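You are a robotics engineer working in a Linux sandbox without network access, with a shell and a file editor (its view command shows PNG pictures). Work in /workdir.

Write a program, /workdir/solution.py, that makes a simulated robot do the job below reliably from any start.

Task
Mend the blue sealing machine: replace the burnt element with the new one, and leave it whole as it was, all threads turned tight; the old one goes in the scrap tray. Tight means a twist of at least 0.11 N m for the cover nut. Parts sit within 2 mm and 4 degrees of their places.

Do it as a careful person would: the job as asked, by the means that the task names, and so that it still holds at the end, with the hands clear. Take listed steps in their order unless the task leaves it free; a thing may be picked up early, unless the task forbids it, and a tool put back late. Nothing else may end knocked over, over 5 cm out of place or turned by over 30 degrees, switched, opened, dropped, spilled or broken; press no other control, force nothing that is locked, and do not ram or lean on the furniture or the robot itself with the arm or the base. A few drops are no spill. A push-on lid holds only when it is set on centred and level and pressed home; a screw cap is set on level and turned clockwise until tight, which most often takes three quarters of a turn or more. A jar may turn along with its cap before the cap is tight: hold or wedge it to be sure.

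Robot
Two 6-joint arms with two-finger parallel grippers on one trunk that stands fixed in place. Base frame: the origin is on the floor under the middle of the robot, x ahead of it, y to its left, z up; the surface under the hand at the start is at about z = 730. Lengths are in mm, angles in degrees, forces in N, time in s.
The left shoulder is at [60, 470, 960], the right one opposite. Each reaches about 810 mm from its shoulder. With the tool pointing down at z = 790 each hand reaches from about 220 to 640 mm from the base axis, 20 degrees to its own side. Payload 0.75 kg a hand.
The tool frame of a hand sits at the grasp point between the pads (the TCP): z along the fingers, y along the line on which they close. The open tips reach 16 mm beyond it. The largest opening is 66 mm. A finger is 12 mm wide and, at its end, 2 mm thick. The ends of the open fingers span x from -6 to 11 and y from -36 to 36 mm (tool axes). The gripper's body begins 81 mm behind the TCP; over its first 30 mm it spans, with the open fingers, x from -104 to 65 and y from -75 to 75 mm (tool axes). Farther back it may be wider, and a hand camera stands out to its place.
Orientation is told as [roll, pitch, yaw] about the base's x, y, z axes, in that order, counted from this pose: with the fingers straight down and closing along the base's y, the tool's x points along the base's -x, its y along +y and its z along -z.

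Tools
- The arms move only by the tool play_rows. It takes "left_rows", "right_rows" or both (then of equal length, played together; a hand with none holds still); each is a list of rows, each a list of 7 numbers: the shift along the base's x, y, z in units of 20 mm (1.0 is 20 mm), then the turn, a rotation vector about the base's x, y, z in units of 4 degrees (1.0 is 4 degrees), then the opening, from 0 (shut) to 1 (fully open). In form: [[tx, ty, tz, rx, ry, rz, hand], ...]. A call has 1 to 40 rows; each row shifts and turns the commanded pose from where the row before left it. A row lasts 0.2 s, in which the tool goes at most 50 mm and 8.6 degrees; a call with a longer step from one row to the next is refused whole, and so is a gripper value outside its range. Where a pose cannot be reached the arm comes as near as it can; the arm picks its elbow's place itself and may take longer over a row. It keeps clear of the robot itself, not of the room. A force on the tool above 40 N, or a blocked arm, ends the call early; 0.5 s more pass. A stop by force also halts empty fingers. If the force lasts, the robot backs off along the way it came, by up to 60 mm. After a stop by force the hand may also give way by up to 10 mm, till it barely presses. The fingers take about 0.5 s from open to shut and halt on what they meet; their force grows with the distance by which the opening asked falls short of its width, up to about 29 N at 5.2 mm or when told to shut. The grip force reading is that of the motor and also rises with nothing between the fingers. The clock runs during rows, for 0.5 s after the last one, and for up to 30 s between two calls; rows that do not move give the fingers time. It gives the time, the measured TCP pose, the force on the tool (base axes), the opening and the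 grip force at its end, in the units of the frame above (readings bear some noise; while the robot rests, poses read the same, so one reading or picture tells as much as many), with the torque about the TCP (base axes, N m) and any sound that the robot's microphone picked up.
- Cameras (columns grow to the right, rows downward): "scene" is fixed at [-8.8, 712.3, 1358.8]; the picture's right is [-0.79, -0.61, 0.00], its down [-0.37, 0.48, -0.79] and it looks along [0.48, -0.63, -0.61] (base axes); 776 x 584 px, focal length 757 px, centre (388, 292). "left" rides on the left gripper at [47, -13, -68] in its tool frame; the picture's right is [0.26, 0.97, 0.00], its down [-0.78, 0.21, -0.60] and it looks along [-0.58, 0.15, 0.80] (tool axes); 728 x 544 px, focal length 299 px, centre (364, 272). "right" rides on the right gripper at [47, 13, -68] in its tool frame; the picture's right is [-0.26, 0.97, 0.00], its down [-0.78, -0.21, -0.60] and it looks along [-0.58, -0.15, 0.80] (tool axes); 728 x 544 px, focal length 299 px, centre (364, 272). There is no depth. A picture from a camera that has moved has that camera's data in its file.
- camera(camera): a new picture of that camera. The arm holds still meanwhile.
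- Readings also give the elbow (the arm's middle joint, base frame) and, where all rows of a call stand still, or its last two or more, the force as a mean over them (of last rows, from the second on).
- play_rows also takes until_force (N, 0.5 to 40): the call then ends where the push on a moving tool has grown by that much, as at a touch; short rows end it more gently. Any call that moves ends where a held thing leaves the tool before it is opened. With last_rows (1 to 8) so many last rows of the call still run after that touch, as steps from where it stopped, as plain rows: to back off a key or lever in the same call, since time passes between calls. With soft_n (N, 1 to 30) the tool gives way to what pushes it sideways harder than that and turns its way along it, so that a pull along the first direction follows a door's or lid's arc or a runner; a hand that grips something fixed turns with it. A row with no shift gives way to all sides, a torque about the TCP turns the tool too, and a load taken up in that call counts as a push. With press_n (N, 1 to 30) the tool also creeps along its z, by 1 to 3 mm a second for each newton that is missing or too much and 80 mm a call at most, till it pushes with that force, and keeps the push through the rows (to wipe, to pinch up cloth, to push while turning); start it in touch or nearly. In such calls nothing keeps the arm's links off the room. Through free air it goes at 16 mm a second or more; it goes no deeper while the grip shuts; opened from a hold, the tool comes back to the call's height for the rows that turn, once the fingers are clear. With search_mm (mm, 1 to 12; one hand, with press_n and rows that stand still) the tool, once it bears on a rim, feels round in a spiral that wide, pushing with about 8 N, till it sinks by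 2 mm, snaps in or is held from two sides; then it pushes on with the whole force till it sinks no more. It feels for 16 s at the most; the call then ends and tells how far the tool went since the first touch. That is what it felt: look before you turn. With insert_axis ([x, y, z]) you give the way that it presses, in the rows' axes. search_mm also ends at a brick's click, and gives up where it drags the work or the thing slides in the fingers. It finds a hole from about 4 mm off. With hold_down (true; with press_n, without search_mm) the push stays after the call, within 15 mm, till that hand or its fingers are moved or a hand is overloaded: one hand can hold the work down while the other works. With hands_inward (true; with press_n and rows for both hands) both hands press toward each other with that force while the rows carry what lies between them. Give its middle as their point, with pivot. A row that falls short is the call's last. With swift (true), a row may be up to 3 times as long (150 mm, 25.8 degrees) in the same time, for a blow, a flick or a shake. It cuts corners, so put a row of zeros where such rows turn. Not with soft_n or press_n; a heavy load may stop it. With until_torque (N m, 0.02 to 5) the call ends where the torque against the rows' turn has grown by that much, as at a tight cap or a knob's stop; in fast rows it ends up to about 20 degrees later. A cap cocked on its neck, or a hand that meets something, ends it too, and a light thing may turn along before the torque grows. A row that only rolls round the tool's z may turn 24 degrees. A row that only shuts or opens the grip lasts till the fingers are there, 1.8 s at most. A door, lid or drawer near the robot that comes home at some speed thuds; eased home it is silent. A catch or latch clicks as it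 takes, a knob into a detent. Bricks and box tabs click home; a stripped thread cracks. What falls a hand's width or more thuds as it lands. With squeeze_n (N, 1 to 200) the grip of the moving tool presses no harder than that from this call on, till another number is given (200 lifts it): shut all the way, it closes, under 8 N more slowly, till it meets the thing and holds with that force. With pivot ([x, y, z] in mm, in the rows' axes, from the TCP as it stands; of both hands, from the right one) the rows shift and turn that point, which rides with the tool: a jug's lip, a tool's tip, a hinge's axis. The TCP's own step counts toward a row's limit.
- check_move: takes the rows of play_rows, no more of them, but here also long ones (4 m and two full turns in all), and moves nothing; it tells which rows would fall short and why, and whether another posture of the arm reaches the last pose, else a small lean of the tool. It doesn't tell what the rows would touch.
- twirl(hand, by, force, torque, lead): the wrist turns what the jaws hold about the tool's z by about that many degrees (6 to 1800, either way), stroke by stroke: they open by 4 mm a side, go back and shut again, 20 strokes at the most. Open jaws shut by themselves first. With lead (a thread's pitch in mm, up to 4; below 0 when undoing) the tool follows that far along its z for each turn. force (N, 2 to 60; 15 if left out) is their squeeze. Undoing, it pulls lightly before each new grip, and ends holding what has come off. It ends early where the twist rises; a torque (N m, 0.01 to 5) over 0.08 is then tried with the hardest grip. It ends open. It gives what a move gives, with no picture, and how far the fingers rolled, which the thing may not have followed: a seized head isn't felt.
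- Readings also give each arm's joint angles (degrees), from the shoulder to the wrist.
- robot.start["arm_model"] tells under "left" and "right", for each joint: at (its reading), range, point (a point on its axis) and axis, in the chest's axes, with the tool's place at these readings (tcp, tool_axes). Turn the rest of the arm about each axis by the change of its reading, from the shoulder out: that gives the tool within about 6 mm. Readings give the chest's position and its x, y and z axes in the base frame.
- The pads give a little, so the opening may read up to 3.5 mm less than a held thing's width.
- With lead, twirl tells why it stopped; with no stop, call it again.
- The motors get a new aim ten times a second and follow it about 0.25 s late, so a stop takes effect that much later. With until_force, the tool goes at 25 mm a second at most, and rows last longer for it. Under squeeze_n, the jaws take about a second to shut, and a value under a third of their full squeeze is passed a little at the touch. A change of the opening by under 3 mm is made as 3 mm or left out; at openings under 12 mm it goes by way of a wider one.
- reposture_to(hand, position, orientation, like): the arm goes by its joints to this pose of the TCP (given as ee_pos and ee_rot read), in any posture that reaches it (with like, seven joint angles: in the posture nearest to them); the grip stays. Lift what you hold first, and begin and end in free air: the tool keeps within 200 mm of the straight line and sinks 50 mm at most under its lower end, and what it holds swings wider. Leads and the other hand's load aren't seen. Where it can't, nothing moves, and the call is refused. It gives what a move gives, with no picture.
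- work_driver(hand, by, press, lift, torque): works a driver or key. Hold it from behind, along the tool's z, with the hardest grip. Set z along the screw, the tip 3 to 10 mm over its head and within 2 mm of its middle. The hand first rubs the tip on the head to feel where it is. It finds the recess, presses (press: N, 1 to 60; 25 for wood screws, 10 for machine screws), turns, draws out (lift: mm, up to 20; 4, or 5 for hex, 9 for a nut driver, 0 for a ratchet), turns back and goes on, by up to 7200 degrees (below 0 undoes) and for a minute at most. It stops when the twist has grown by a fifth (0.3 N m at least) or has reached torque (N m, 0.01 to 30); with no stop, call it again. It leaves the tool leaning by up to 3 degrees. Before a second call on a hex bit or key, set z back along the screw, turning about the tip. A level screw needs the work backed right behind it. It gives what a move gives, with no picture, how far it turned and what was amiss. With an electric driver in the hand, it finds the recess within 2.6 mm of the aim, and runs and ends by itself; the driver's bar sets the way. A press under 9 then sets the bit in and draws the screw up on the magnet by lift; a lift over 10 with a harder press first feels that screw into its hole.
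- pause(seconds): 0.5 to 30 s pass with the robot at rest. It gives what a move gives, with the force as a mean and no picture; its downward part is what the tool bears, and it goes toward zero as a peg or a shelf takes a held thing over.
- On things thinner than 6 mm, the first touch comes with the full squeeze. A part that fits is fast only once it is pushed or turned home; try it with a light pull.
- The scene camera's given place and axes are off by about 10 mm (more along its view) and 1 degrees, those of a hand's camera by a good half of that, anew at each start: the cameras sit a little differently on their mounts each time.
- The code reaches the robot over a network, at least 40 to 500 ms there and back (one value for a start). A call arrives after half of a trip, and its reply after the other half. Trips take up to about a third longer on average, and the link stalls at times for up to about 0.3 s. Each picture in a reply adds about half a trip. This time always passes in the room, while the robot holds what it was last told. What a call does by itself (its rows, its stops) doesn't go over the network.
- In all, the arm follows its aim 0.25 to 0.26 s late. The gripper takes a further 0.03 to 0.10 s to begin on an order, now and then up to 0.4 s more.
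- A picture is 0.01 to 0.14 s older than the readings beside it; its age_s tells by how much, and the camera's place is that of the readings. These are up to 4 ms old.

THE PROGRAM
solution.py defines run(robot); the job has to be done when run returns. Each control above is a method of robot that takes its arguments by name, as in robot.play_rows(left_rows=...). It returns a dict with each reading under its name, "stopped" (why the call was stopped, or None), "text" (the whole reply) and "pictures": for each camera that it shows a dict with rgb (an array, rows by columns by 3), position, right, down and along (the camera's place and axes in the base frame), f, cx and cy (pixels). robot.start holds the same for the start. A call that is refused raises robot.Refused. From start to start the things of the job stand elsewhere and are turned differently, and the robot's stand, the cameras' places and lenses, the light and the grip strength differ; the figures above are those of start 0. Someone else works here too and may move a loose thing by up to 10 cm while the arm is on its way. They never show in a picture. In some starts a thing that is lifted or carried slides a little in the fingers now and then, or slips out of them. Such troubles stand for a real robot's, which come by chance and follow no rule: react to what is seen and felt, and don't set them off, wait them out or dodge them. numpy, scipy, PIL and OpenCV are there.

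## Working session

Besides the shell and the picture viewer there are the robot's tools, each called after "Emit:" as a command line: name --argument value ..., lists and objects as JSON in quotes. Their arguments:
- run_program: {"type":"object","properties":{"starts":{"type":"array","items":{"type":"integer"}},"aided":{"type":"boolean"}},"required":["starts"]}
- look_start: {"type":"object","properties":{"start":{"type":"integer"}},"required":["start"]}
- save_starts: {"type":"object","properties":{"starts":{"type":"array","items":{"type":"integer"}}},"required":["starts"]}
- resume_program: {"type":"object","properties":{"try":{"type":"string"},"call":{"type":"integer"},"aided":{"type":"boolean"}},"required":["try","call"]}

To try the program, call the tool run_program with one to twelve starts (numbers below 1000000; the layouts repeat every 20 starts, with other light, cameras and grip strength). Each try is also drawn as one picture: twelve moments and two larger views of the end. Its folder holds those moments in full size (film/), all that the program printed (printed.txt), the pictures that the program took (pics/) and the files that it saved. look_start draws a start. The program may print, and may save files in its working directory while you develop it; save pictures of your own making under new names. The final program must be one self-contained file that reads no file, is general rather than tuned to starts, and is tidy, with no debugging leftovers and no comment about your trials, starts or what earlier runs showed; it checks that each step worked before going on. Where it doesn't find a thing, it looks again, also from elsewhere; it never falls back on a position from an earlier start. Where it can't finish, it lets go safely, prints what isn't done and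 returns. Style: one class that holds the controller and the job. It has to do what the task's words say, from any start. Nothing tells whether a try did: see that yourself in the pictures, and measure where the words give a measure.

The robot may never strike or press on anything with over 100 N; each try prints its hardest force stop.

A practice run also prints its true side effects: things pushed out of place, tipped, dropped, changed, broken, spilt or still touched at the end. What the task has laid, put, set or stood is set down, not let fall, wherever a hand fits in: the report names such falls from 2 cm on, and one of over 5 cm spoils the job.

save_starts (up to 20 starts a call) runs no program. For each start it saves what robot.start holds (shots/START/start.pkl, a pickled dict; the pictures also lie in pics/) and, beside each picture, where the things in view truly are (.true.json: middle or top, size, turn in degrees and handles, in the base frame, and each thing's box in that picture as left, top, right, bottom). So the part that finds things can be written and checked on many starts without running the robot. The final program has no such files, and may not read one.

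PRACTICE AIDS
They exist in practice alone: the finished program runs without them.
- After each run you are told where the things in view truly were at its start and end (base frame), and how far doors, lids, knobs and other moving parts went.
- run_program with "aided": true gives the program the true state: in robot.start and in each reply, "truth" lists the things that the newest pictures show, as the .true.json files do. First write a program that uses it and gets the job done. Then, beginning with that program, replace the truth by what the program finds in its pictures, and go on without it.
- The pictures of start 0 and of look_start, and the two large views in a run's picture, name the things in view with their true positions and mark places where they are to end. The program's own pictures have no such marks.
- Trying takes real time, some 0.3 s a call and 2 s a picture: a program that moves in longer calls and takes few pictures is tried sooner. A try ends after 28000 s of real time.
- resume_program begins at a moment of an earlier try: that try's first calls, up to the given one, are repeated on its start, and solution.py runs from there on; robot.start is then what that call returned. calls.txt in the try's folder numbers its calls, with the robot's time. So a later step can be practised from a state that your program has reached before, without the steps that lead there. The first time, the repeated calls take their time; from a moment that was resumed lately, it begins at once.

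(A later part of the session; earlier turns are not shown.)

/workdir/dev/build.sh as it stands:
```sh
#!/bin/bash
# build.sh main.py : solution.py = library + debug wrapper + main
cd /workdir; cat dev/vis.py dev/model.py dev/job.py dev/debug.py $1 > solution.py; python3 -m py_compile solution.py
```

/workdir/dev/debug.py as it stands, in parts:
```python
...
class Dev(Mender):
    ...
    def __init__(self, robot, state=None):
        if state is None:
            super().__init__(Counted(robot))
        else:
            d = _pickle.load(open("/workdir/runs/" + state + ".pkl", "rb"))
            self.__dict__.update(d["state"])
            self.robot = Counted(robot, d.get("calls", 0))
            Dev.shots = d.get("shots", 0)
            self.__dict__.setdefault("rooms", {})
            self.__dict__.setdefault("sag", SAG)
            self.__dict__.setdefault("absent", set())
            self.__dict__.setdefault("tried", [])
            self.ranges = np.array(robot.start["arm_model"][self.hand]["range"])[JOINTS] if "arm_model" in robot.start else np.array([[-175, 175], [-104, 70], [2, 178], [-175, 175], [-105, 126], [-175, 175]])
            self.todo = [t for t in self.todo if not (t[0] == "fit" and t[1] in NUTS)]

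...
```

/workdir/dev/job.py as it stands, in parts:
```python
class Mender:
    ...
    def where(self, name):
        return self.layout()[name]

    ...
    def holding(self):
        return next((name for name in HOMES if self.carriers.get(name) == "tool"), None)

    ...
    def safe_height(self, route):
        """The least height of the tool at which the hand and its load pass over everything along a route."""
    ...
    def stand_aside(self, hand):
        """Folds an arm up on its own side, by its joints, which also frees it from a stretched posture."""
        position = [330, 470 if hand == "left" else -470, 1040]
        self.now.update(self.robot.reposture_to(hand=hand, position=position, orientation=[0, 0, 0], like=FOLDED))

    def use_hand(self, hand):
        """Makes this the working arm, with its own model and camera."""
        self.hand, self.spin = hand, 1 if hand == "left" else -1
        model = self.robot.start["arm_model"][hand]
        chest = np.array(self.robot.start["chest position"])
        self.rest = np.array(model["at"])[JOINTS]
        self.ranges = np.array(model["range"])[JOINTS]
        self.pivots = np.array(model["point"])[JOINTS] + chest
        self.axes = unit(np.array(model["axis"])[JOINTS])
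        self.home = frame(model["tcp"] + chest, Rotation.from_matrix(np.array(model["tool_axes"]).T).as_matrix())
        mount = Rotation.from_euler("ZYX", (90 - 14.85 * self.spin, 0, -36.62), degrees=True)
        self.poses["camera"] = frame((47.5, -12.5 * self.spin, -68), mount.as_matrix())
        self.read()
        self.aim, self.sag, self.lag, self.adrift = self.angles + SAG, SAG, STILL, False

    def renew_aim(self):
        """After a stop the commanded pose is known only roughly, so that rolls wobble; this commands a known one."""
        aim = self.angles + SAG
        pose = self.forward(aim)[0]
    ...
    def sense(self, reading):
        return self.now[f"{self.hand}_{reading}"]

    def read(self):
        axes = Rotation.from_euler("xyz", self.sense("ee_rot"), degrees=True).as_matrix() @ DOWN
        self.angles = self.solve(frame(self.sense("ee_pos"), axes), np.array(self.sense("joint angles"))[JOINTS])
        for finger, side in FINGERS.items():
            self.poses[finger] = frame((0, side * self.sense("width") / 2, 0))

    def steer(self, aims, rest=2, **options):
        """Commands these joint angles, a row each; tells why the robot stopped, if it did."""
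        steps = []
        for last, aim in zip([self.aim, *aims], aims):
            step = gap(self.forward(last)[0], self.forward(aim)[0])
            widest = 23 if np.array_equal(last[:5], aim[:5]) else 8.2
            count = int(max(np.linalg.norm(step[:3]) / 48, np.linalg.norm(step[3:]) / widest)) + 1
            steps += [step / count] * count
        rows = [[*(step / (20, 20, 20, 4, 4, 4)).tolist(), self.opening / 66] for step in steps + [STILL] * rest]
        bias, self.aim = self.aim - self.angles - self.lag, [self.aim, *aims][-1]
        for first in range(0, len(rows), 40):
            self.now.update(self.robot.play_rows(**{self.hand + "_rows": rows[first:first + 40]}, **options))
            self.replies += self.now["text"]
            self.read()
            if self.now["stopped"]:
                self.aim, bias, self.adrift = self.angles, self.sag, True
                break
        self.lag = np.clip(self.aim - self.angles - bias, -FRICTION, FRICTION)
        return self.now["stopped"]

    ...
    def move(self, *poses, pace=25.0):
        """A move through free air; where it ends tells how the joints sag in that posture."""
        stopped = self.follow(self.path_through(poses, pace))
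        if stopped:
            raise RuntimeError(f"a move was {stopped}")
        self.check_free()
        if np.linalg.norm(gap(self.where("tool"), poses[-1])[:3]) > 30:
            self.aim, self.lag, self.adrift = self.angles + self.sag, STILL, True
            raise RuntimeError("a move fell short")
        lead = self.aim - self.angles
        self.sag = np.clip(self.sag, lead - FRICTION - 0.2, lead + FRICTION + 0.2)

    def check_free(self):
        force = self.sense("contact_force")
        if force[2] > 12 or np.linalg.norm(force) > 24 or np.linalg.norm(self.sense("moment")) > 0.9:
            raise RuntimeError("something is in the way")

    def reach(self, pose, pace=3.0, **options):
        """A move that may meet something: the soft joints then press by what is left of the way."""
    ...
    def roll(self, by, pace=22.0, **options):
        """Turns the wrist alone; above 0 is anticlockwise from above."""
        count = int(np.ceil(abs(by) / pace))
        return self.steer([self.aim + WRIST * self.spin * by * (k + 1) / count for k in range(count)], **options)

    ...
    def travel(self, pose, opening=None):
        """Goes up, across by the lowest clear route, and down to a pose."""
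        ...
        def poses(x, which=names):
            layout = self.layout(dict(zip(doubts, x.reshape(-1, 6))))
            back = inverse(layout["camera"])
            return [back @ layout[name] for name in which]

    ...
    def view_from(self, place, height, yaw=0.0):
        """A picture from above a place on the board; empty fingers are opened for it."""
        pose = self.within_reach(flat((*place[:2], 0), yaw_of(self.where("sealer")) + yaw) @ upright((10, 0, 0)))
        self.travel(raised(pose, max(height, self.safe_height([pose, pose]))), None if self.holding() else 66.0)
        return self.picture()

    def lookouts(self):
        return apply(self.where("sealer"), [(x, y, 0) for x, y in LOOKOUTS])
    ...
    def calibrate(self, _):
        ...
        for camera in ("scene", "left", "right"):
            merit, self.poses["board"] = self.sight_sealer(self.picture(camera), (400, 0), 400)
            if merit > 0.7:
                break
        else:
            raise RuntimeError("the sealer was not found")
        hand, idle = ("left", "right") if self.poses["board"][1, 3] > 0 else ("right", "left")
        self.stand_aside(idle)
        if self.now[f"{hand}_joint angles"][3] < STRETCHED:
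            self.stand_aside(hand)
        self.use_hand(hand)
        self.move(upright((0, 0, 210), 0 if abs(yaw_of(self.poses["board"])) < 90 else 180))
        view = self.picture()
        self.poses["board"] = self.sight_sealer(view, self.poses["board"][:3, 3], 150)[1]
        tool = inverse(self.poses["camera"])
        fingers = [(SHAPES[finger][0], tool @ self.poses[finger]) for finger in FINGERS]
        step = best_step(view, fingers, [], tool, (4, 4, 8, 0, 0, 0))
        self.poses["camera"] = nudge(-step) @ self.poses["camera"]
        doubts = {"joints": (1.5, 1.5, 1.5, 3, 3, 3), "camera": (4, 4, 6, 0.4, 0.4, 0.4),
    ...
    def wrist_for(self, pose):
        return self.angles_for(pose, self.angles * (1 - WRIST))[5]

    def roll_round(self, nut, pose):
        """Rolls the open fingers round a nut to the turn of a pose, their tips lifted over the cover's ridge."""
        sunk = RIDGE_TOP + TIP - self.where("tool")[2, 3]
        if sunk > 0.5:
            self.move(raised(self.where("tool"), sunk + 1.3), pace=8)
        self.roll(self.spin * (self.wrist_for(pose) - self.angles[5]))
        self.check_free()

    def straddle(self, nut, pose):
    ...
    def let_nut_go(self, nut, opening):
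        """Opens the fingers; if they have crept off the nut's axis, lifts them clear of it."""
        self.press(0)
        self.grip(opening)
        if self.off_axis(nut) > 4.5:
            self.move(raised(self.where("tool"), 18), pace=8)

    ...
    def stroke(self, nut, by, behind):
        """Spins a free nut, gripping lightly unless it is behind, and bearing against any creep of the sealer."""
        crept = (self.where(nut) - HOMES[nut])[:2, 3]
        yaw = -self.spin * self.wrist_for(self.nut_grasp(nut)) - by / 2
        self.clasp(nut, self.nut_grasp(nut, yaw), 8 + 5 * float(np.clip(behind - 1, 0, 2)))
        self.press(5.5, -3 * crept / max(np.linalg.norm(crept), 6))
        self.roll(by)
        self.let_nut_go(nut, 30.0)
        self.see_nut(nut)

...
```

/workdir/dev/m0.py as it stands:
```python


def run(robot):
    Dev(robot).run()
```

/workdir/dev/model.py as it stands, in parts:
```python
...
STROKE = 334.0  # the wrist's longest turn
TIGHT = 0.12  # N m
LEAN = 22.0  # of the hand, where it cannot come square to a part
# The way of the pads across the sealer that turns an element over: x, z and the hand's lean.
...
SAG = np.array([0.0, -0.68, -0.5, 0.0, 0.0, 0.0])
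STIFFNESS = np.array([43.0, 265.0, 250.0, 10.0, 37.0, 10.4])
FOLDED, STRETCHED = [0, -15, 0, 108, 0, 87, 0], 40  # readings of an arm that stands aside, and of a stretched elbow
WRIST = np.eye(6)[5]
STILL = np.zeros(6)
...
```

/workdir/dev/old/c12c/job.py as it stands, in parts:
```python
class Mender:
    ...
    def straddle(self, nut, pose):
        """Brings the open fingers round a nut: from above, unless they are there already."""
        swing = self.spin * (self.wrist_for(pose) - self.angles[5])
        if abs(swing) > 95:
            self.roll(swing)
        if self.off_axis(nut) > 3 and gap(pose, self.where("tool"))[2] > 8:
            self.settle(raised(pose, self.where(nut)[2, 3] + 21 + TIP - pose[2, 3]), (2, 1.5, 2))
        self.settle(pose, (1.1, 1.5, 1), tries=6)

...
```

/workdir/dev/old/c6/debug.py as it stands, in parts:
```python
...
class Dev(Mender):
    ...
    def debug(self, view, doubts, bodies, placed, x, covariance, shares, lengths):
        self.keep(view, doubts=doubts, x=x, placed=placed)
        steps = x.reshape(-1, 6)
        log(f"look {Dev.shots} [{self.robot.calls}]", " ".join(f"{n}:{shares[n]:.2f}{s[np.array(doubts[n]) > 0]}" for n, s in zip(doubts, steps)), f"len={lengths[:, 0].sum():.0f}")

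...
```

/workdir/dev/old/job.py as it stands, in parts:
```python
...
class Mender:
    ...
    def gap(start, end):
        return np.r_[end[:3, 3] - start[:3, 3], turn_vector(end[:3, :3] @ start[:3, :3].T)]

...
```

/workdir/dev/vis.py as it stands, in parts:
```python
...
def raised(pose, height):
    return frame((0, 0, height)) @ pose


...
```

```bash
cd /workdir; awk '/checkpoint fit_cover/{f=1} f' runs/073_start414/log.txt | sed -n 22,130p | cut -c1-215 | sed -E 's/ t=[0-9.]+//; s/ +/ /g; s/ M=\[[^]]*\]//; s/ sag.*//; s/board:[^ ]* ?[^]]*\]//'
```

```text
look 118 [479]  sealer:0.81/178[-0.25 -0.31 -0.04] cover:1.00/56[0.12 0.43 0.08] nut 1:0.77/76[-0.11 0.22]
 rise 6.22 [] []
 . [480] p=[-23.74 40.59 87.84] yaw=129.2 tilt=[ 0.09 -0.67] F=[3.8, -2.7, -0.8] w=30.4 g=0.0 lag=[-0.24 -0.29 0.31 -0.32 0.17 0.44]
 . [481] p=[-28.94 45.03 88.51] yaw=128.9 tilt=[0.04 0.06] F=[6.1, -4.5, -3.4] w=30.4 g=0.0 lag=[ 0.22 -0.77 0.37 -0.39 0.27 0.38]
 . [482] p=[-29.32 42.66 88.33] yaw=128.3 tilt=[ 0.17 -0.1 ] F=[-0.5, 1.3, 1.1] w=30.4 g=0.1 lag=[ 0.12 0.44 -0.23 0.05 0.56 -0.12]
 . [483] p=[-29.34 44.52 87.01] yaw=128.1 tilt=[-0.12 0.15] F=[0.3, 1.9, -0.1] w=21.2 g=5.1 lag=[ 0.34 0.25 -0.24 0.06 0.38 0.29]
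 . [484] p=[-29.41 44.65 86.9 ] yaw=128.0 tilt=[0.08 0.05] F=[4.5, -6.2, 2.4] w=21.2 g=5.4 lag=[-0.48 0.18 0.39 -0.41 0.61 0.17]
 . [485] p=[-32.35 43.5 86.35] yaw=154.1 tilt=[-0.15 0.56] F=[0.2, -3.3, 2.9] w=21.2 g=4.8 lag=[-1.03 0.08 0.42 -0.06 0.17 -0.72]
 . [486] p=[-32.37 43.41 86.23] yaw=154.0 tilt=[-0.1 0.65] F=[4.1, -4.0, -0.5] w=21.0 g=9.7 lag=[-0.26 -0.42 0.35 -0.15 0.23 0.11]
 . [487] p=[-32.18 43.74 86.21] yaw=154.1 tilt=[0.03 0.7 ] F=[2.6, -2.3, -2.7] w=30.0 g=0.1 lag=[-0.27 -0.38 0.27 0.01 0.33 -0.11]
 . [488] p=[-33.94 44.91 104.06] yaw=154.1 tilt=[0.08 0.65] F=[-0.6, 0.4, -5.2] w=30.0 g=0.0 lag=[-0.28 -0.71 -0.6 0.02 0.68 -0.22]
 . [489] p=[-33.86 44.19 107.28] yaw=-1.8 tilt=[-0.4 0.92] F=[-2.1, 1.8, -2.4] w=30.0 g=0.1 lag=[-0.3 -0.72 0.2 -0.17 -0.74 0.6 ]
look 119 [490]  sealer:0.82/181[-2.75 2.05 1.12] cover:1.00/55[ 0.16 -0.08 0.06] nut 1:0.82/73[-0.13 -0.69]
 rise 5.53 [] []
 . [491] p=[-27.73 40.56 108.06] yaw=126.9 tilt=[0.26 0.21] F=[2.5, -1.2, -2.0] w=30.0 g=0.1 lag=[-0.33 -0.67 0.26 -0.15 0.15 0.19]
 . [492] p=[-28.03 40.29 89.67] yaw=126.9 tilt=[ 0.52 -0.43] F=[-0.7, -1.9, 1.9] w=30.0 g=0.0 lag=[-0.66 0.57 0.28 0.05 0.25 -0.32]
 . [493] p=[-27.69 43.78 85.68] yaw=127.3 tilt=[-0.21 -0.22] F=[-0.6, -0.6, 2.3] w=30.0 g=0.1 lag=[-0.29 0.32 0.23 -0.36 0.54 0.09]
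 . [494] p=[-27.37 44.8 86.41] yaw=127.3 tilt=[-0.09 0.11] F=[-0.1, 0.4, -5.1] w=30.0 g=0.1 lag=[ 0.12 -0.89 -0.41 -0.42 0.58 0.63]
 . [495] p=[-28.56 42.49 87.83] yaw=127.4 tilt=[-0.12 0.11] F=[0.2, 1.5, -4.3] w=30.0 g=0.0 lag=[ 0.09 -0.97 -0.21 -0.12 0.29 0.3 ]
 . [496] p=[-27.68 41.55 89.52] yaw=127.7 tilt=[ 0.34 -0.03] F=[0.4, 0.5, -0.8] w=21.4 g=8.7 lag=[-0.04 -0.72 -0.19 0.13 0.46 -0.3 ]
 . [497] p=[-27.46 41.66 89.53] yaw=127.5 tilt=[ 0.41 -0.11] F=[-2.6, -2.1, 5.1] w=21.4 g=8.7 lag=[-0.71 0.16 0.01 -1.04 -0.02 0.41]
 . [498] p=[-27.65 41.5 88.66] yaw=153.4 tilt=[0.5 0.31] F=[-2.0, -1.5, 3.4] w=21.4 g=8.5 lag=[-0.95 -0.05 0.13 -0.51 -0.15 -0.11]
 . [499] p=[-27.77 41.51 88.64] yaw=153.8 tilt=[0.52 0.41] F=[-1.4, 1.5, 0.0] w=21.4 g=8.9 lag=[-0.3 -0.3 -0.03 -0.15 0.3 -0.38]
 . [500] p=[-27.4 42.12 88.91] yaw=153.7 tilt=[0.61 0.58] F=[-0.8, 1.4, -1.7] w=30.4 g=0.1 lag=[-0.29 -0.27 -0.01 0.1 0.21 -0.44]
 . [501] p=[-28.11 42.08 88.93] yaw=-2.1 tilt=[0.39 0.59] F=[-2.3, 3.2, -0.7] w=30.4 g=0.0 lag=[-0.29 -0.3 0.05 -0.14 -0.07 0.61]
look 120 [502]  sealer:0.80/176[ 0.31 -0.44 -0.07] cover:1.00/55[0.01 0.16 0.09] nut 1:0.76/76[-0.11 -1.11]
 rise 4.42 [] []
 . [503] p=[-27.67 41.31 89.59] yaw=126.9 tilt=[0.52 0.41] F=[2.2, 0.0, -1.5] w=30.4 g=0.0 lag=[-0.3 -0.25 0.09 -0.2 0.21 -0.05]
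 . [504] p=[-27.01 42.14 87.42] yaw=127.3 tilt=[ 0.13 -0.37] F=[0.2, -0.9, 2.7] w=30.4 g=0.0 lag=[-0.27 0.32 0.42 -0.16 0.24 0.02]
 . [505] p=[-27.42 44.05 87.32] yaw=127.4 tilt=[0.15 0.28] F=[5.7, -3.5, -3.3] w=30.4 g=0.0 lag=[ 0.08 -0.79 0.49 0.01 0.14 0.25]
 . [506] p=[-28.69 42.83 87.99] yaw=127.3 tilt=[ 0.03 -0.07] F=[4.0, -4.3, -2.1] w=30.4 g=0.1 lag=[ 0.09 -0.76 0.45 0.06 -0.02 -0.28]
 . [507] p=[-28.73 42.77 87.6 ] yaw=127.0 tilt=[ 0.22 -0.31] F=[5.7, -2.9, -0.7] w=21.2 g=7.4 lag=[ 0.11 -0.66 0.18 -0.02 0.45 0.07]
 . [508] p=[-28.52 42.89 87.59] yaw=126.8 tilt=[ 0.37 -0.34] F=[-1.9, -1.4, 2.7] w=21.2 g=7.3 lag=[-0.77 0.17 0.01 -0.93 0.03 0.28]
 . [509] p=[-28.62 42.22 87.13] yaw=152.8 tilt=[0.45 0.05] F=[-0.8, -2.7, 5.1] w=21.2 g=7.2 lag=[-1.05 -0.04 0.23 -0.44 -0.18 -0.35]
 . [510] p=[-28.73 42.12 87.13] yaw=152.9 tilt=[0.44 0.05] F=[-1.9, 1.4, 0.0] w=21.2 g=7.4 lag=[-0.26 -0.28 -0.05 -0.28 0.29 0.04]
 . [511] p=[-28.25 42.56 87.19] yaw=152.9 tilt=[0.63 0.18] F=[-0.3, 2.4, -2.4] w=30.2 g=0.0 lag=[-0.28 -0.26 -0.07 0.02 0.34 -0.08]
 . [512] p=[-28.91 42.98 88.3 ] yaw=-1.4 tilt=[0.31 0.38] F=[-1.1, 0.4, -1.5] w=30.2 g=0.0 lag=[-0.26 -0.22 0.14 -0.12 -0.36 0.59]
look 121 [513]  sealer:0.80/172[-0.74 -0.13 -0.11] cover:1.00/51[0.21 0.15 0.1 ] nut 1:0.76/76[ 0.03 -0.68]
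 rise 3.74 [] []
 . [514] p=[-27.42 42.12 87.44] yaw=126.9 tilt=[0.51 0.13] F=[0.0, -0.5, -1.5] w=30.2 g=0.0 lag=[-0.26 -0.25 0.15 -0.17 0.05 0.35]
 . [515] p=[-28.08 41.98 87.09] yaw=127.2 tilt=[ 0.26 -0.04] F=[5.1, -6.5, -2.5] w=30.2 g=0.0 lag=[-0.57 -0.56 0.33 0.2 0.29 -0.46]
 . [516] p=[-28.21 43.47 87.35] yaw=127.1 tilt=[-0.24 -0.19] F=[2.7, -2.5, 0.4] w=21.4 g=8.2 lag=[-0.18 -0.52 0.32 -0.39 -0.03 0.43]
 . [517] p=[-28.17 43.54 87.38] yaw=126.7 tilt=[0.09 0.04] F=[-3.7, -0.6, -0.2] w=21.4 g=8.3 lag=[-1.05 0.17 -0.01 -0.67 -0.1 0.02]
 . [518] p=[-28.77 42.92 86.65] yaw=153.2 tilt=[-0.13 0.45] F=[-2.0, -2.4, 5.0] w=21.2 g=8.3 lag=[-1.28 -0.14 0.3 -0.43 -0.55 -0.88]
 . [519] p=[-28.8 42.96 86.61] yaw=153.4 tilt=[0.03 0.59] F=[0.1, 0.1, 0.2] w=21.2 g=8.3 lag=[-0.35 -0.26 -0.09 0.04 0.35 -0.35]
 . [520] p=[-28.32 43.26 86.7 ] yaw=153.4 tilt=[0.08 0.68] F=[0.4, 0.9, -0.8] w=30.2 g=0.0 lag=[-0.32 -0.29 -0.03 0.16 0.29 -0.39]
 . [521] p=[-29.48 43.49 87.5 ] yaw=-1.2 tilt=[-0.28 0.89] F=[-2.4, 1.4, 0.8] w=30.2 g=0.0 lag=[-0.36 -0.27 0.14 0. -0.38 0.02]
look 122 [522]  sealer:0.80/169[-0.06 -0.14 -0.1 ] cover:0.98/49[0.15 0.09 0.11] nut 1:0.77/76[ 0.03 -0.77]
 rise 2.97 [] []
 . [523] p=[-28.2 42.42 87.9 ] yaw=126.7 tilt=[0.05 0.63] F=[1.2, -1.1, -0.2] w=30.2 g=0.1 lag=[-0.36 -0.28 0.19 0.03 0.06 0.01]
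 . [524] p=[-27.75 42.59 88.04] yaw=127.1 tilt=[-0.06 0.43] F=[-1.1, 1.2, -0.6] w=21.2 g=8.7 lag=[-0.18 -0.28 0.22 -0.27 0.06 -0.02]
 . [525] p=[-27.61 42.55 88.18] yaw=126.8 tilt=[0.27 0.66] F=[-5.1, 0.0, 3.8] w=21.2 g=8.4 lag=[-1.07 0.16 0.03 -0.68 -0.13 -0.08]
 . [526] p=[-27.76 42.17 87.04] yaw=152.9 tilt=[0.27 0.93] F=[-3.2, -1.0, 2.0] w=21.2 g=8.3 lag=[-1.24 -0.09 0.16 -0.39 -0.18 -0.59]
 . [527] p=[-27.78 42.18 87.02] yaw=153.2 tilt=[0.29 1.03] F=[0.6, 0.5, 0.4] w=21.2 g=8.3 lag=[-0.29 -0.31 -0.02 -0.13 0.24 -0.27]
 . [528] p=[-27.52 42.9 87.38] yaw=153.1 tilt=[0.39 1.2 ] F=[0.7, 0.1, -1.7] w=30.2 g=0.2 lag=[-0.28 -0.24 -0.03 0.12 0.15 -0.32]
 . [529] p=[-28.72 42.42 87.33] yaw=-1.9 tilt=[0. 1.17] F=[-3.0, 2.6, -0.4] w=30.2 g=0.1 lag=[-0.3 -0.33 0.09 -0.3 -0.24 0.19]
look 123 [530]  sealer:0.78/173[ 0.1 -0.04 0.08] cover:1.00/52[-0.08 -0.12 0.01] nut 1:0.72/76[-0.02 -1.03]
 rise 1.95 [] []
 . [531] p=[-27.31 41.62 87.87] yaw=125.9 tilt=[0.55 0.87] F=[1.7, -0.9, -1.2] w=30.2 g=0.2 lag=[-0.31 -0.23 0.04 -0.12 0.34 0.19]
 . [532] p=[-28.09 41.8 88.51] yaw=127.9 tilt=[ 0.04 -0.52] F=[4.1, -4.3, -4.2] w=30.2 g=0.0 lag=[-0.33 -0.75 0.29 -0.36 0.29 0.05]
 . [533] p=[-28. 43.54 87.69] yaw=127.1 tilt=[0.18 0.17] F=[-0.6, 1.7, 2.0] w=30.2 g=0.0 lag=[-0. 0.43 0.22 -0.05 0.31 -0.33]
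 . [534] p=[-28.21 43.46 87.47] yaw=126.9 tilt=[0.27 0.23] F=[-3.1, 4.0, 2.7] w=21.0 g=7.2 lag=[-0.09 0.44 0.16 0.09 0.4 -0.3 ]
 . [535] p=[-28.08 43.41 87.52] yaw=126.5 tilt=[0.46 0.47] F=[-3.4, -2.1, 5.2] w=21.0 g=8.1 lag=[-1.05 0.09 0.13 -0.79 -0.23 0.13]
 . [536] p=[-28. 42.73 86.8 ] yaw=152.7 tilt=[0.52 0.59] F=[-2.3, -2.8, 3.5] w=21.0 g=8.1 lag=[-1.19 -0.09 0.24 -0.61 -0.2 -0.29]
 . [537] p=[-28.11 42.71 86.8 ] yaw=152.8 tilt=[0.42 0.64] F=[-3.0, 1.7, -4.0] w=21.0 g=7.7 lag=[-0.24 -0.33 0.02 -0.29 0.16 -0.01]
 . [538] p=[-28.16 43.32 86.97] yaw=152.7 tilt=[0.43 0.86] F=[-2.1, 2.5, -1.6] w=30.0 g=0.1 lag=[-0.26 -0.31 0.04 -0.06 -0.02 -0.07]
 . [539] p=[-29.18 42.98 87.29] yaw=-1.8 tilt=[0.25 0.84] F=[-1.0, 1.3, -0.6] w=30.0 g=0.2 lag=[-0.33 -0.28 0.07 -0.29 -0.28 0.53]
look 124 [540]  sealer:0.79/172[-0.08 0.26 -0.14] cover:1.00/52[0.07 0.07 0.01] nut 1:0.75/76[-0. -0.72]
 rise 1.23 [] []
 . [541] p=[-28.59 43.01 87.23] yaw=-1.3 tilt=[0.24 0.91] F=[-2.1, 1.9, -1.4] w=27.0 g=0.2 lag=[-0.32 -0.29 0.13 -0.12 -0.34 0.03]
 . [542] p=[-26.1 42.36 82.22] yaw=40.5 tilt=[-0.15 -0.25] F=[-1.1, 0.5, 2.2] w=27.0 g=0.1 lag=[-0.42 0.17 0.42 -0.39 -0.22 0.34]
 . [543] p=[-26.14 42.75 81.89] yaw=40.8 tilt=[-0.21 -0.03] F=[-1.3, 0.3, 3.1] w=20.8 g=33.0 lag=[-0.45 0.07 0.5 -0.21 -0.4 -0.1 ]
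 . [544] p=[-26.23 42.74 82. ] yaw=40.8 tilt=[-0.29 -0.09] F=[-4.1, 1.9, -4.8] w=20.8 g=33.3 lag=[-0.2 -0.27 -0.05 -0.38 0.06 0.29]
 . [545] p=[-26.4 41.18 81.77] yaw=-39.0 tilt=[-0.13 0.06] F=[-1.8, -0.6, -3.1] w=20.8 g=33.6 lag=[-0.53 -0.42 0.15 -0.02 0. -0.43]
 . [546] p=[-26.41 41.16 81.77] yaw=-39.0 tilt=[-0.21 0.13] F=[-1.7, 1.0, -2.4] w=20.8 g=32.9 lag=[-0.24 -0.33 0.03 -0.25 -0.04 0.17]
 . [547] p=[-25.72 41.6 81.84] yaw=-39.1 tilt=[0. 0.21] F=[-0.8, 1.2, -0.6] w=26.8 g=0.1 lag=[-0.23 -0.31 0.01 0.02 0.07 0.09]
 wrench -80 False [ 1.97 -1.19 21.61]
 . [548] p=[-25.24 42.36 84.62] yaw=40.2 tilt=[-0. -0.29] F=[3.9, -4.7, -3.7] w=26.8 g=0.1 lag=[-0.37 -0.85 0.57 -0.28 -0.21 0.65]
 . [549] p=[-25.38 43.99 83.04] yaw=40.3 tilt=[0.04 0.15] F=[1.6, -1.1, 2.5] w=26.8 g=0.0 lag=[ 0.05 0.29 0.71 -0.3 -0.34 0.27]
 . [550] p=[-25.06 43.8 82.94] yaw=40.3 tilt=[0.1 0.07] F=[1.6, -0.8, 6.4] w=20.6 g=32.8 lag=[ 0.07 0.28 0.71 -0.32 -0.22 0.3 ]
 . [551] p=[-25.17 43.7 82.94] yaw=40.3 tilt=[0.1 0.07] F=[-0.2, 0.0, -2.5] w=20.6 g=33.3 lag=[-0.26 -0.28 0.16 -0.25 -0.02 0.14]
 . [552] p=[-25.74 40.81 82.9 ] yaw=-39.7 tilt=[ 0.14 -0.29] F=[0.0, -1.0, -2.7] w=20.6 g=32.7 lag=[-0.53 -0.37 0.29 -0.53 0.17 0.08]
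 . [553] p=[-25.76 40.8 82.9 ] yaw=-39.7 tilt=[ 0.07 -0.23] F=[-2.8, 2.1, -3.9] w=20.6 g=33.1 lag=[-0.24 -0.33 0.24 -0.25 -0.15 0.16]
 . [554] p=[-26.17 40.88 83. ] yaw=-39.7 tilt=[-0.01 -0.17] F=[-0.8, 0.3, -0.1] w=26.8 g=0.0 lag=[-0.27 -0.32 0.24 -0.25 -0.27 0.14]
 wrench -80 False [ 2.16 -0.26 22.76]
 . [555] p=[-25.43 43.93 83.25] yaw=39.7 tilt=[ 0.26 -0.1 ] F=[4.3, -3.8, -3.4] w=26.8 g=0.1 lag=[-0.37 -0.81 0.38 -0.35 0.01 0.84]
 . [556] p=[-25.42 44.04 83.36] yaw=39.8 tilt=[ 0.32 -0.17] F=[4.6, -5.3, 0.6] w=20.4 g=32.4 lag=[-0.35 -0.74 0.29 -0.37 0.12 0.78]
 . [557] p=[-25.42 44.14 83.36] yaw=39.8 tilt=[ 0.32 -0.17] F=[-0.5, 0.5, 0.3] w=20.4 g=33.3 lag=[-0.23 -0.27 0.14 -0.25 -0.01 0.24]
 [558] stopped in row 9 (left hand): the torque grew by the amount asked; the commanded pose is now the measured one
 . [558] p=[-24.95 43.23 83.21] yaw=17.8 tilt=[ 0.33 -0.51] F=[-1.4, 1.0, 0.0] w=20.4 g=33.3 lag=[0. 0.68 0.5 0. 0. 0. ]
 . [559] p=[-25.05 43.23 83.21] yaw=18.1 tilt=[ 0.32 -0.5 ] F=[1.3, -3.3, -7.8] w=20.4 g=32.5 lag=[-0.25 -0.28 0.15 -0.25 -0.03 -0.09]
 . [560] p=[-23.84 43.13 85.12] yaw=18.6 tilt=[ 0.46 -0.66] F=[0.6, -0.6, -3.8] w=27.4 g=0.1 lag=[-0.12 -0.08 0.3 -0.3 -0.17 -0.41]
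 wrench -80 True [ 4.4 0.59 24.87]
 . [561] p=[-22.03 42.84 87.73] yaw=12.8 tilt=[ 0.65 -0.06] F=[-4.7, 4.4, 0.5] w=27.4 g=0.1 lag=[ 0.19 0.86 0.19 -0.01 -0.27 -1.35]
 . [562] p=[-23.29 41.14 85.23] yaw=11.8 tilt=[ 0.51 -0.63] F=[-0.8, 0.7, 1.6] w=27.4 g=0.1 lag=[ 0.35 1.14 0.6 -0.21 0.15 -0.88]
 . [563] p=[-25.91 42.76 82.66] yaw=11.8 tilt=[-0.15 0.18] F=[-1.4, 2.1, 2.4] w=27.4 g=0.0 lag=[ 0.35 1.02 0.71 -0.45 -0.07 -0.38]
 . [564] p=[-25.93 42.65 82.64] yaw=11.9 tilt=[-0.18 0.28] F=[1.7, 0.5, 2.7] w=20.4 g=32.9 lag=[ 0.3 0.97 0.79 -0.37 -0.19 -0.57]
 . [565] p=[-26.03 42.56 82.65] yaw=11.9 tilt=[-0.18 0.28] F=[-1.4, -0.3, -5.3] w=20.4 g=33.3 lag=[-0.09 0.29 0.16 -0.25 -0.02 -0.75]
 . [566] p=[-26.04 42.16 83.15] yaw=-11.1 tilt=[-0.61 -0.15] F=[-1.2, -0.2, -3.6] w=20.6 g=33.0 lag=[ 0.17 0.29 0.28 -1.03 -0.21 -0.93]
 . [567] p=[-26.04 42.06 82.95] yaw=-11.2 tilt=[-0.6 -0.15] F=[-1.3, 0.6, -4.4] w=20.6 g=32.9 lag=[-0.08 0.25 0.16 -0.25 0.02 -0.65]
 . [568] p=[-26.82 42.17 83.7 ] yaw=-11.3 tilt=[-1.03 -0.27] F=[-3.6, 2.3, -1.9] w=26.8 g=0.0 lag=[ 0.05 0.32 0.24 -0.73 -0.38 -0.08]
 wrench -24 False [ 0.73 -0.21 23.49]
 . [569] p=[-21.27 42.43 86.02] yaw=12.3 tilt=[ 1.01 -0.2 ] F=[6.0, -4.5, -2.2] w=26.8 g=0.2 lag=[ 0.32 0. 0.71 -0.06 -0.01 -0.7 ]
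 . [570] p=[-24.61 42.11 84.86] yaw=12.2 tilt=[ 0.27 -0.04] F=[0.6, -0.2, 3.1] w=26.8 g=0.1 lag=[ 0.31 1.13 0.86 0.13 -0.12 -1.28]
 . [571] p=[-25.76 42.21 82.47] yaw=11.6 tilt=[ 0.11 -0.08] F=[1.9, -0.5, 3.0] w=26.8 g=0.1 lag=[ 0.22 1.1 0.76 0.15 0. -0.98]
 . [572] p=[-25.96 42.69 82.37] yaw=11.4 tilt=[ 0.01 -0.01] F=[-1.8, 1.7, 2.4] w=20.4 g=32.6 lag=[ 0.26 1.09 0.75 0.13 -0.11 -0.72]
 . [573] p=[-26.06 42.59 82.37] yaw=11.4 tilt=[ 0. -0.01] F=[-2.7, 0.7, -4.7] w=20.4 g=32.6 lag=[-0.09 0.29 0.31 -0.25 -0.02 -0.75]
 . [574] p=[-26.05 42.05 82.8 ] yaw=-11.7 tilt=[-0.17 -0.14] F=[-2.0, 0.4, -5.5] w=20.6 g=33.5 lag=[-0.04 0.27 0.46 -0.52 -0.21 -1.4 ]
 . [575] p=[-25.98 42.02 82.86] yaw=-11.9 tilt=[-0.32 -0.42] F=[0.4, 0.1, -4.5] w=20.6 g=33.8 lag=[ 0.1 0.32 0.27 -0.66 0.06 -0.09]
```

```bash
cd /workdir; python3 - <<'E'
p='dev/job.py'
s=open(p).read()
def rep(a,b):
    global s
    assert s.count(a)==1,a
    s=s.replace(a,b)
rep('''        self.read()
        self.aim, self.sag, self.lag, self.adrift = self.angles + SAG, SAG, STILL, False

    def renew_aim(self):
        """After a stop the commanded pose is known only roughly, so that rolls wobble; this commands a known one."""
''','''        self.read()
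        self.renew_aim()

    def renew_aim(self):
        """Commands the pose that the arm is in; after a stop that is known only roughly, and rolls would wobble."""
''')
rep('''                self.aim, bias, self.adrift = self.angles, self.sag, True
''','''                self.aim, bias, self.adrift = self.angles + self.sag, self.sag, True
''')
rep('''        if self.now[f"{hand}_joint angles"][3] < STRETCHED:
            self.stand_aside(hand)
''','')
rep('''        self.travel(raised(pose, max(height, self.safe_height([pose, pose]))), None if self.holding() else 66.0)
''','''        self.travel(raised(pose, max(height, self.safe_height([pose, pose]))), None if self.holding() else 66.0)
        if self.adrift:
            self.renew_aim()
''')
rep('''        self.roll(self.spin * (self.wrist_for(pose) - self.angles[5]))
        self.check_free()
''','''        if self.roll(self.spin * (self.wrist_for(pose) - self.angles[5]), until_torque=SNAGGED):
            raise RuntimeError(f"the fingers caught on something round the {nut}")
''')
rep('''        self.roll(by)
        self.let_nut_go(nut, 30.0)
''','''        if self.roll(by, until_torque=SNAGGED):
            raise RuntimeError(f"the fingers caught on something round the {nut}")
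        self.let_nut_go(nut, 30.0)
''')
rep('''        self.check_free()
        if np.linalg.norm(gap(self.where("tool"), poses[-1])[:3]) > 30:
''','''        force = self.sense("contact_force")
        if force[2] > 12 or np.linalg.norm(force) > 26 or np.linalg.norm(self.sense("moment")) > 0.9:
            raise RuntimeError("something is in the way")
        if np.linalg.norm(gap(self.where("tool"), poses[-1])[:3]) > 30:
''')
rep('''
    def check_free(self):
        force = self.sense("contact_force")
        if force[2] > 12 or np.linalg.norm(force) > 24 or np.linalg.norm(self.sense("moment")) > 0.9:
            raise RuntimeError("something is in the way")
''','')
rep('''        """Folds an arm up on its own side, by its joints, which also frees it from a stretched posture."""
''','''        """Takes an arm out of the way to its own side, by its joints, since it may start stretched."""
''')
open(p,'w').write(s)
p='dev/model.py'
s=open(p).read()
rep('''FOLDED, STRETCHED = [0, -15, 0, 108, 0, 87, 0], 40  # readings of an arm that stands aside, and of a stretched elbow
''','''FOLDED = [0, -15, 0, 108, 0, 87, 0]  # the readings of an arm that stands aside
''')
rep('''TIGHT = 0.12  # N m
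''','''TIGHT, SNAGGED = 0.12, 0.3  # N m: of a tight nut, and of fingers that meet something as they roll
''')
open(p,'w').write(s)
p='dev/debug.py'
s=open(p).read()
rep('''            self.__dict__.setdefault("sag", SAG)
''','''            self.__dict__.setdefault("sag", SAG)
            self.__dict__.setdefault("adrift", True)
''')
open(p,'w').write(s)
E
grep -n "def roll" -A4 dev/job.py | head -20; bash dev/build.sh dev/m0.py; mkdir -p dev/old/c13a; cp dev/*.py dev/old/c13a/
```

```text
268:    def roll(self, by, pace=22.0, **options):
269-        """Turns the wrist alone; above 0 is anticlockwise from above."""
270-        count = int(np.ceil(abs(by) / pace))
271-        return self.steer([self.aim + WRIST * self.spin * by * (k + 1) / count for k in range(count)], **options)
272-
--
774:    def roll_round(self, nut, pose):
775-        """Rolls the open fingers round a nut to the turn of a pose, their tips lifted over the cover's ridge."""
776-        sunk = RIDGE_TOP + TIP - self.where("tool")[2, 3]
777-        if sunk > 0.5:
778-            self.move(raised(self.where("tool"), sunk + 1.3), pace=8)
```

```bash
cd /workdir; python3 - <<'E'
p='dev/job.py'
s=open(p).read()
a='''        if self.roll(self.spin * (self.wrist_for(pose) - self.angles[5]), until_torque=SNAGGED):
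'''
b='''        swing = self.spin * (self.wrist_for(pose) - self.angles[5])
        if abs(swing) > 5 and self.roll(swing, until_torque=SNAGGED):
'''
assert a in s
open(p,'w').write(s.replace(a,b))
E
bash dev/build.sh dev/m0.py; cp dev/*.py dev/old/c13a/; uptime
```

```text
 20:19:55 up 17:16,  0 users,  load average: 0.04, 0.03, 0.00
```

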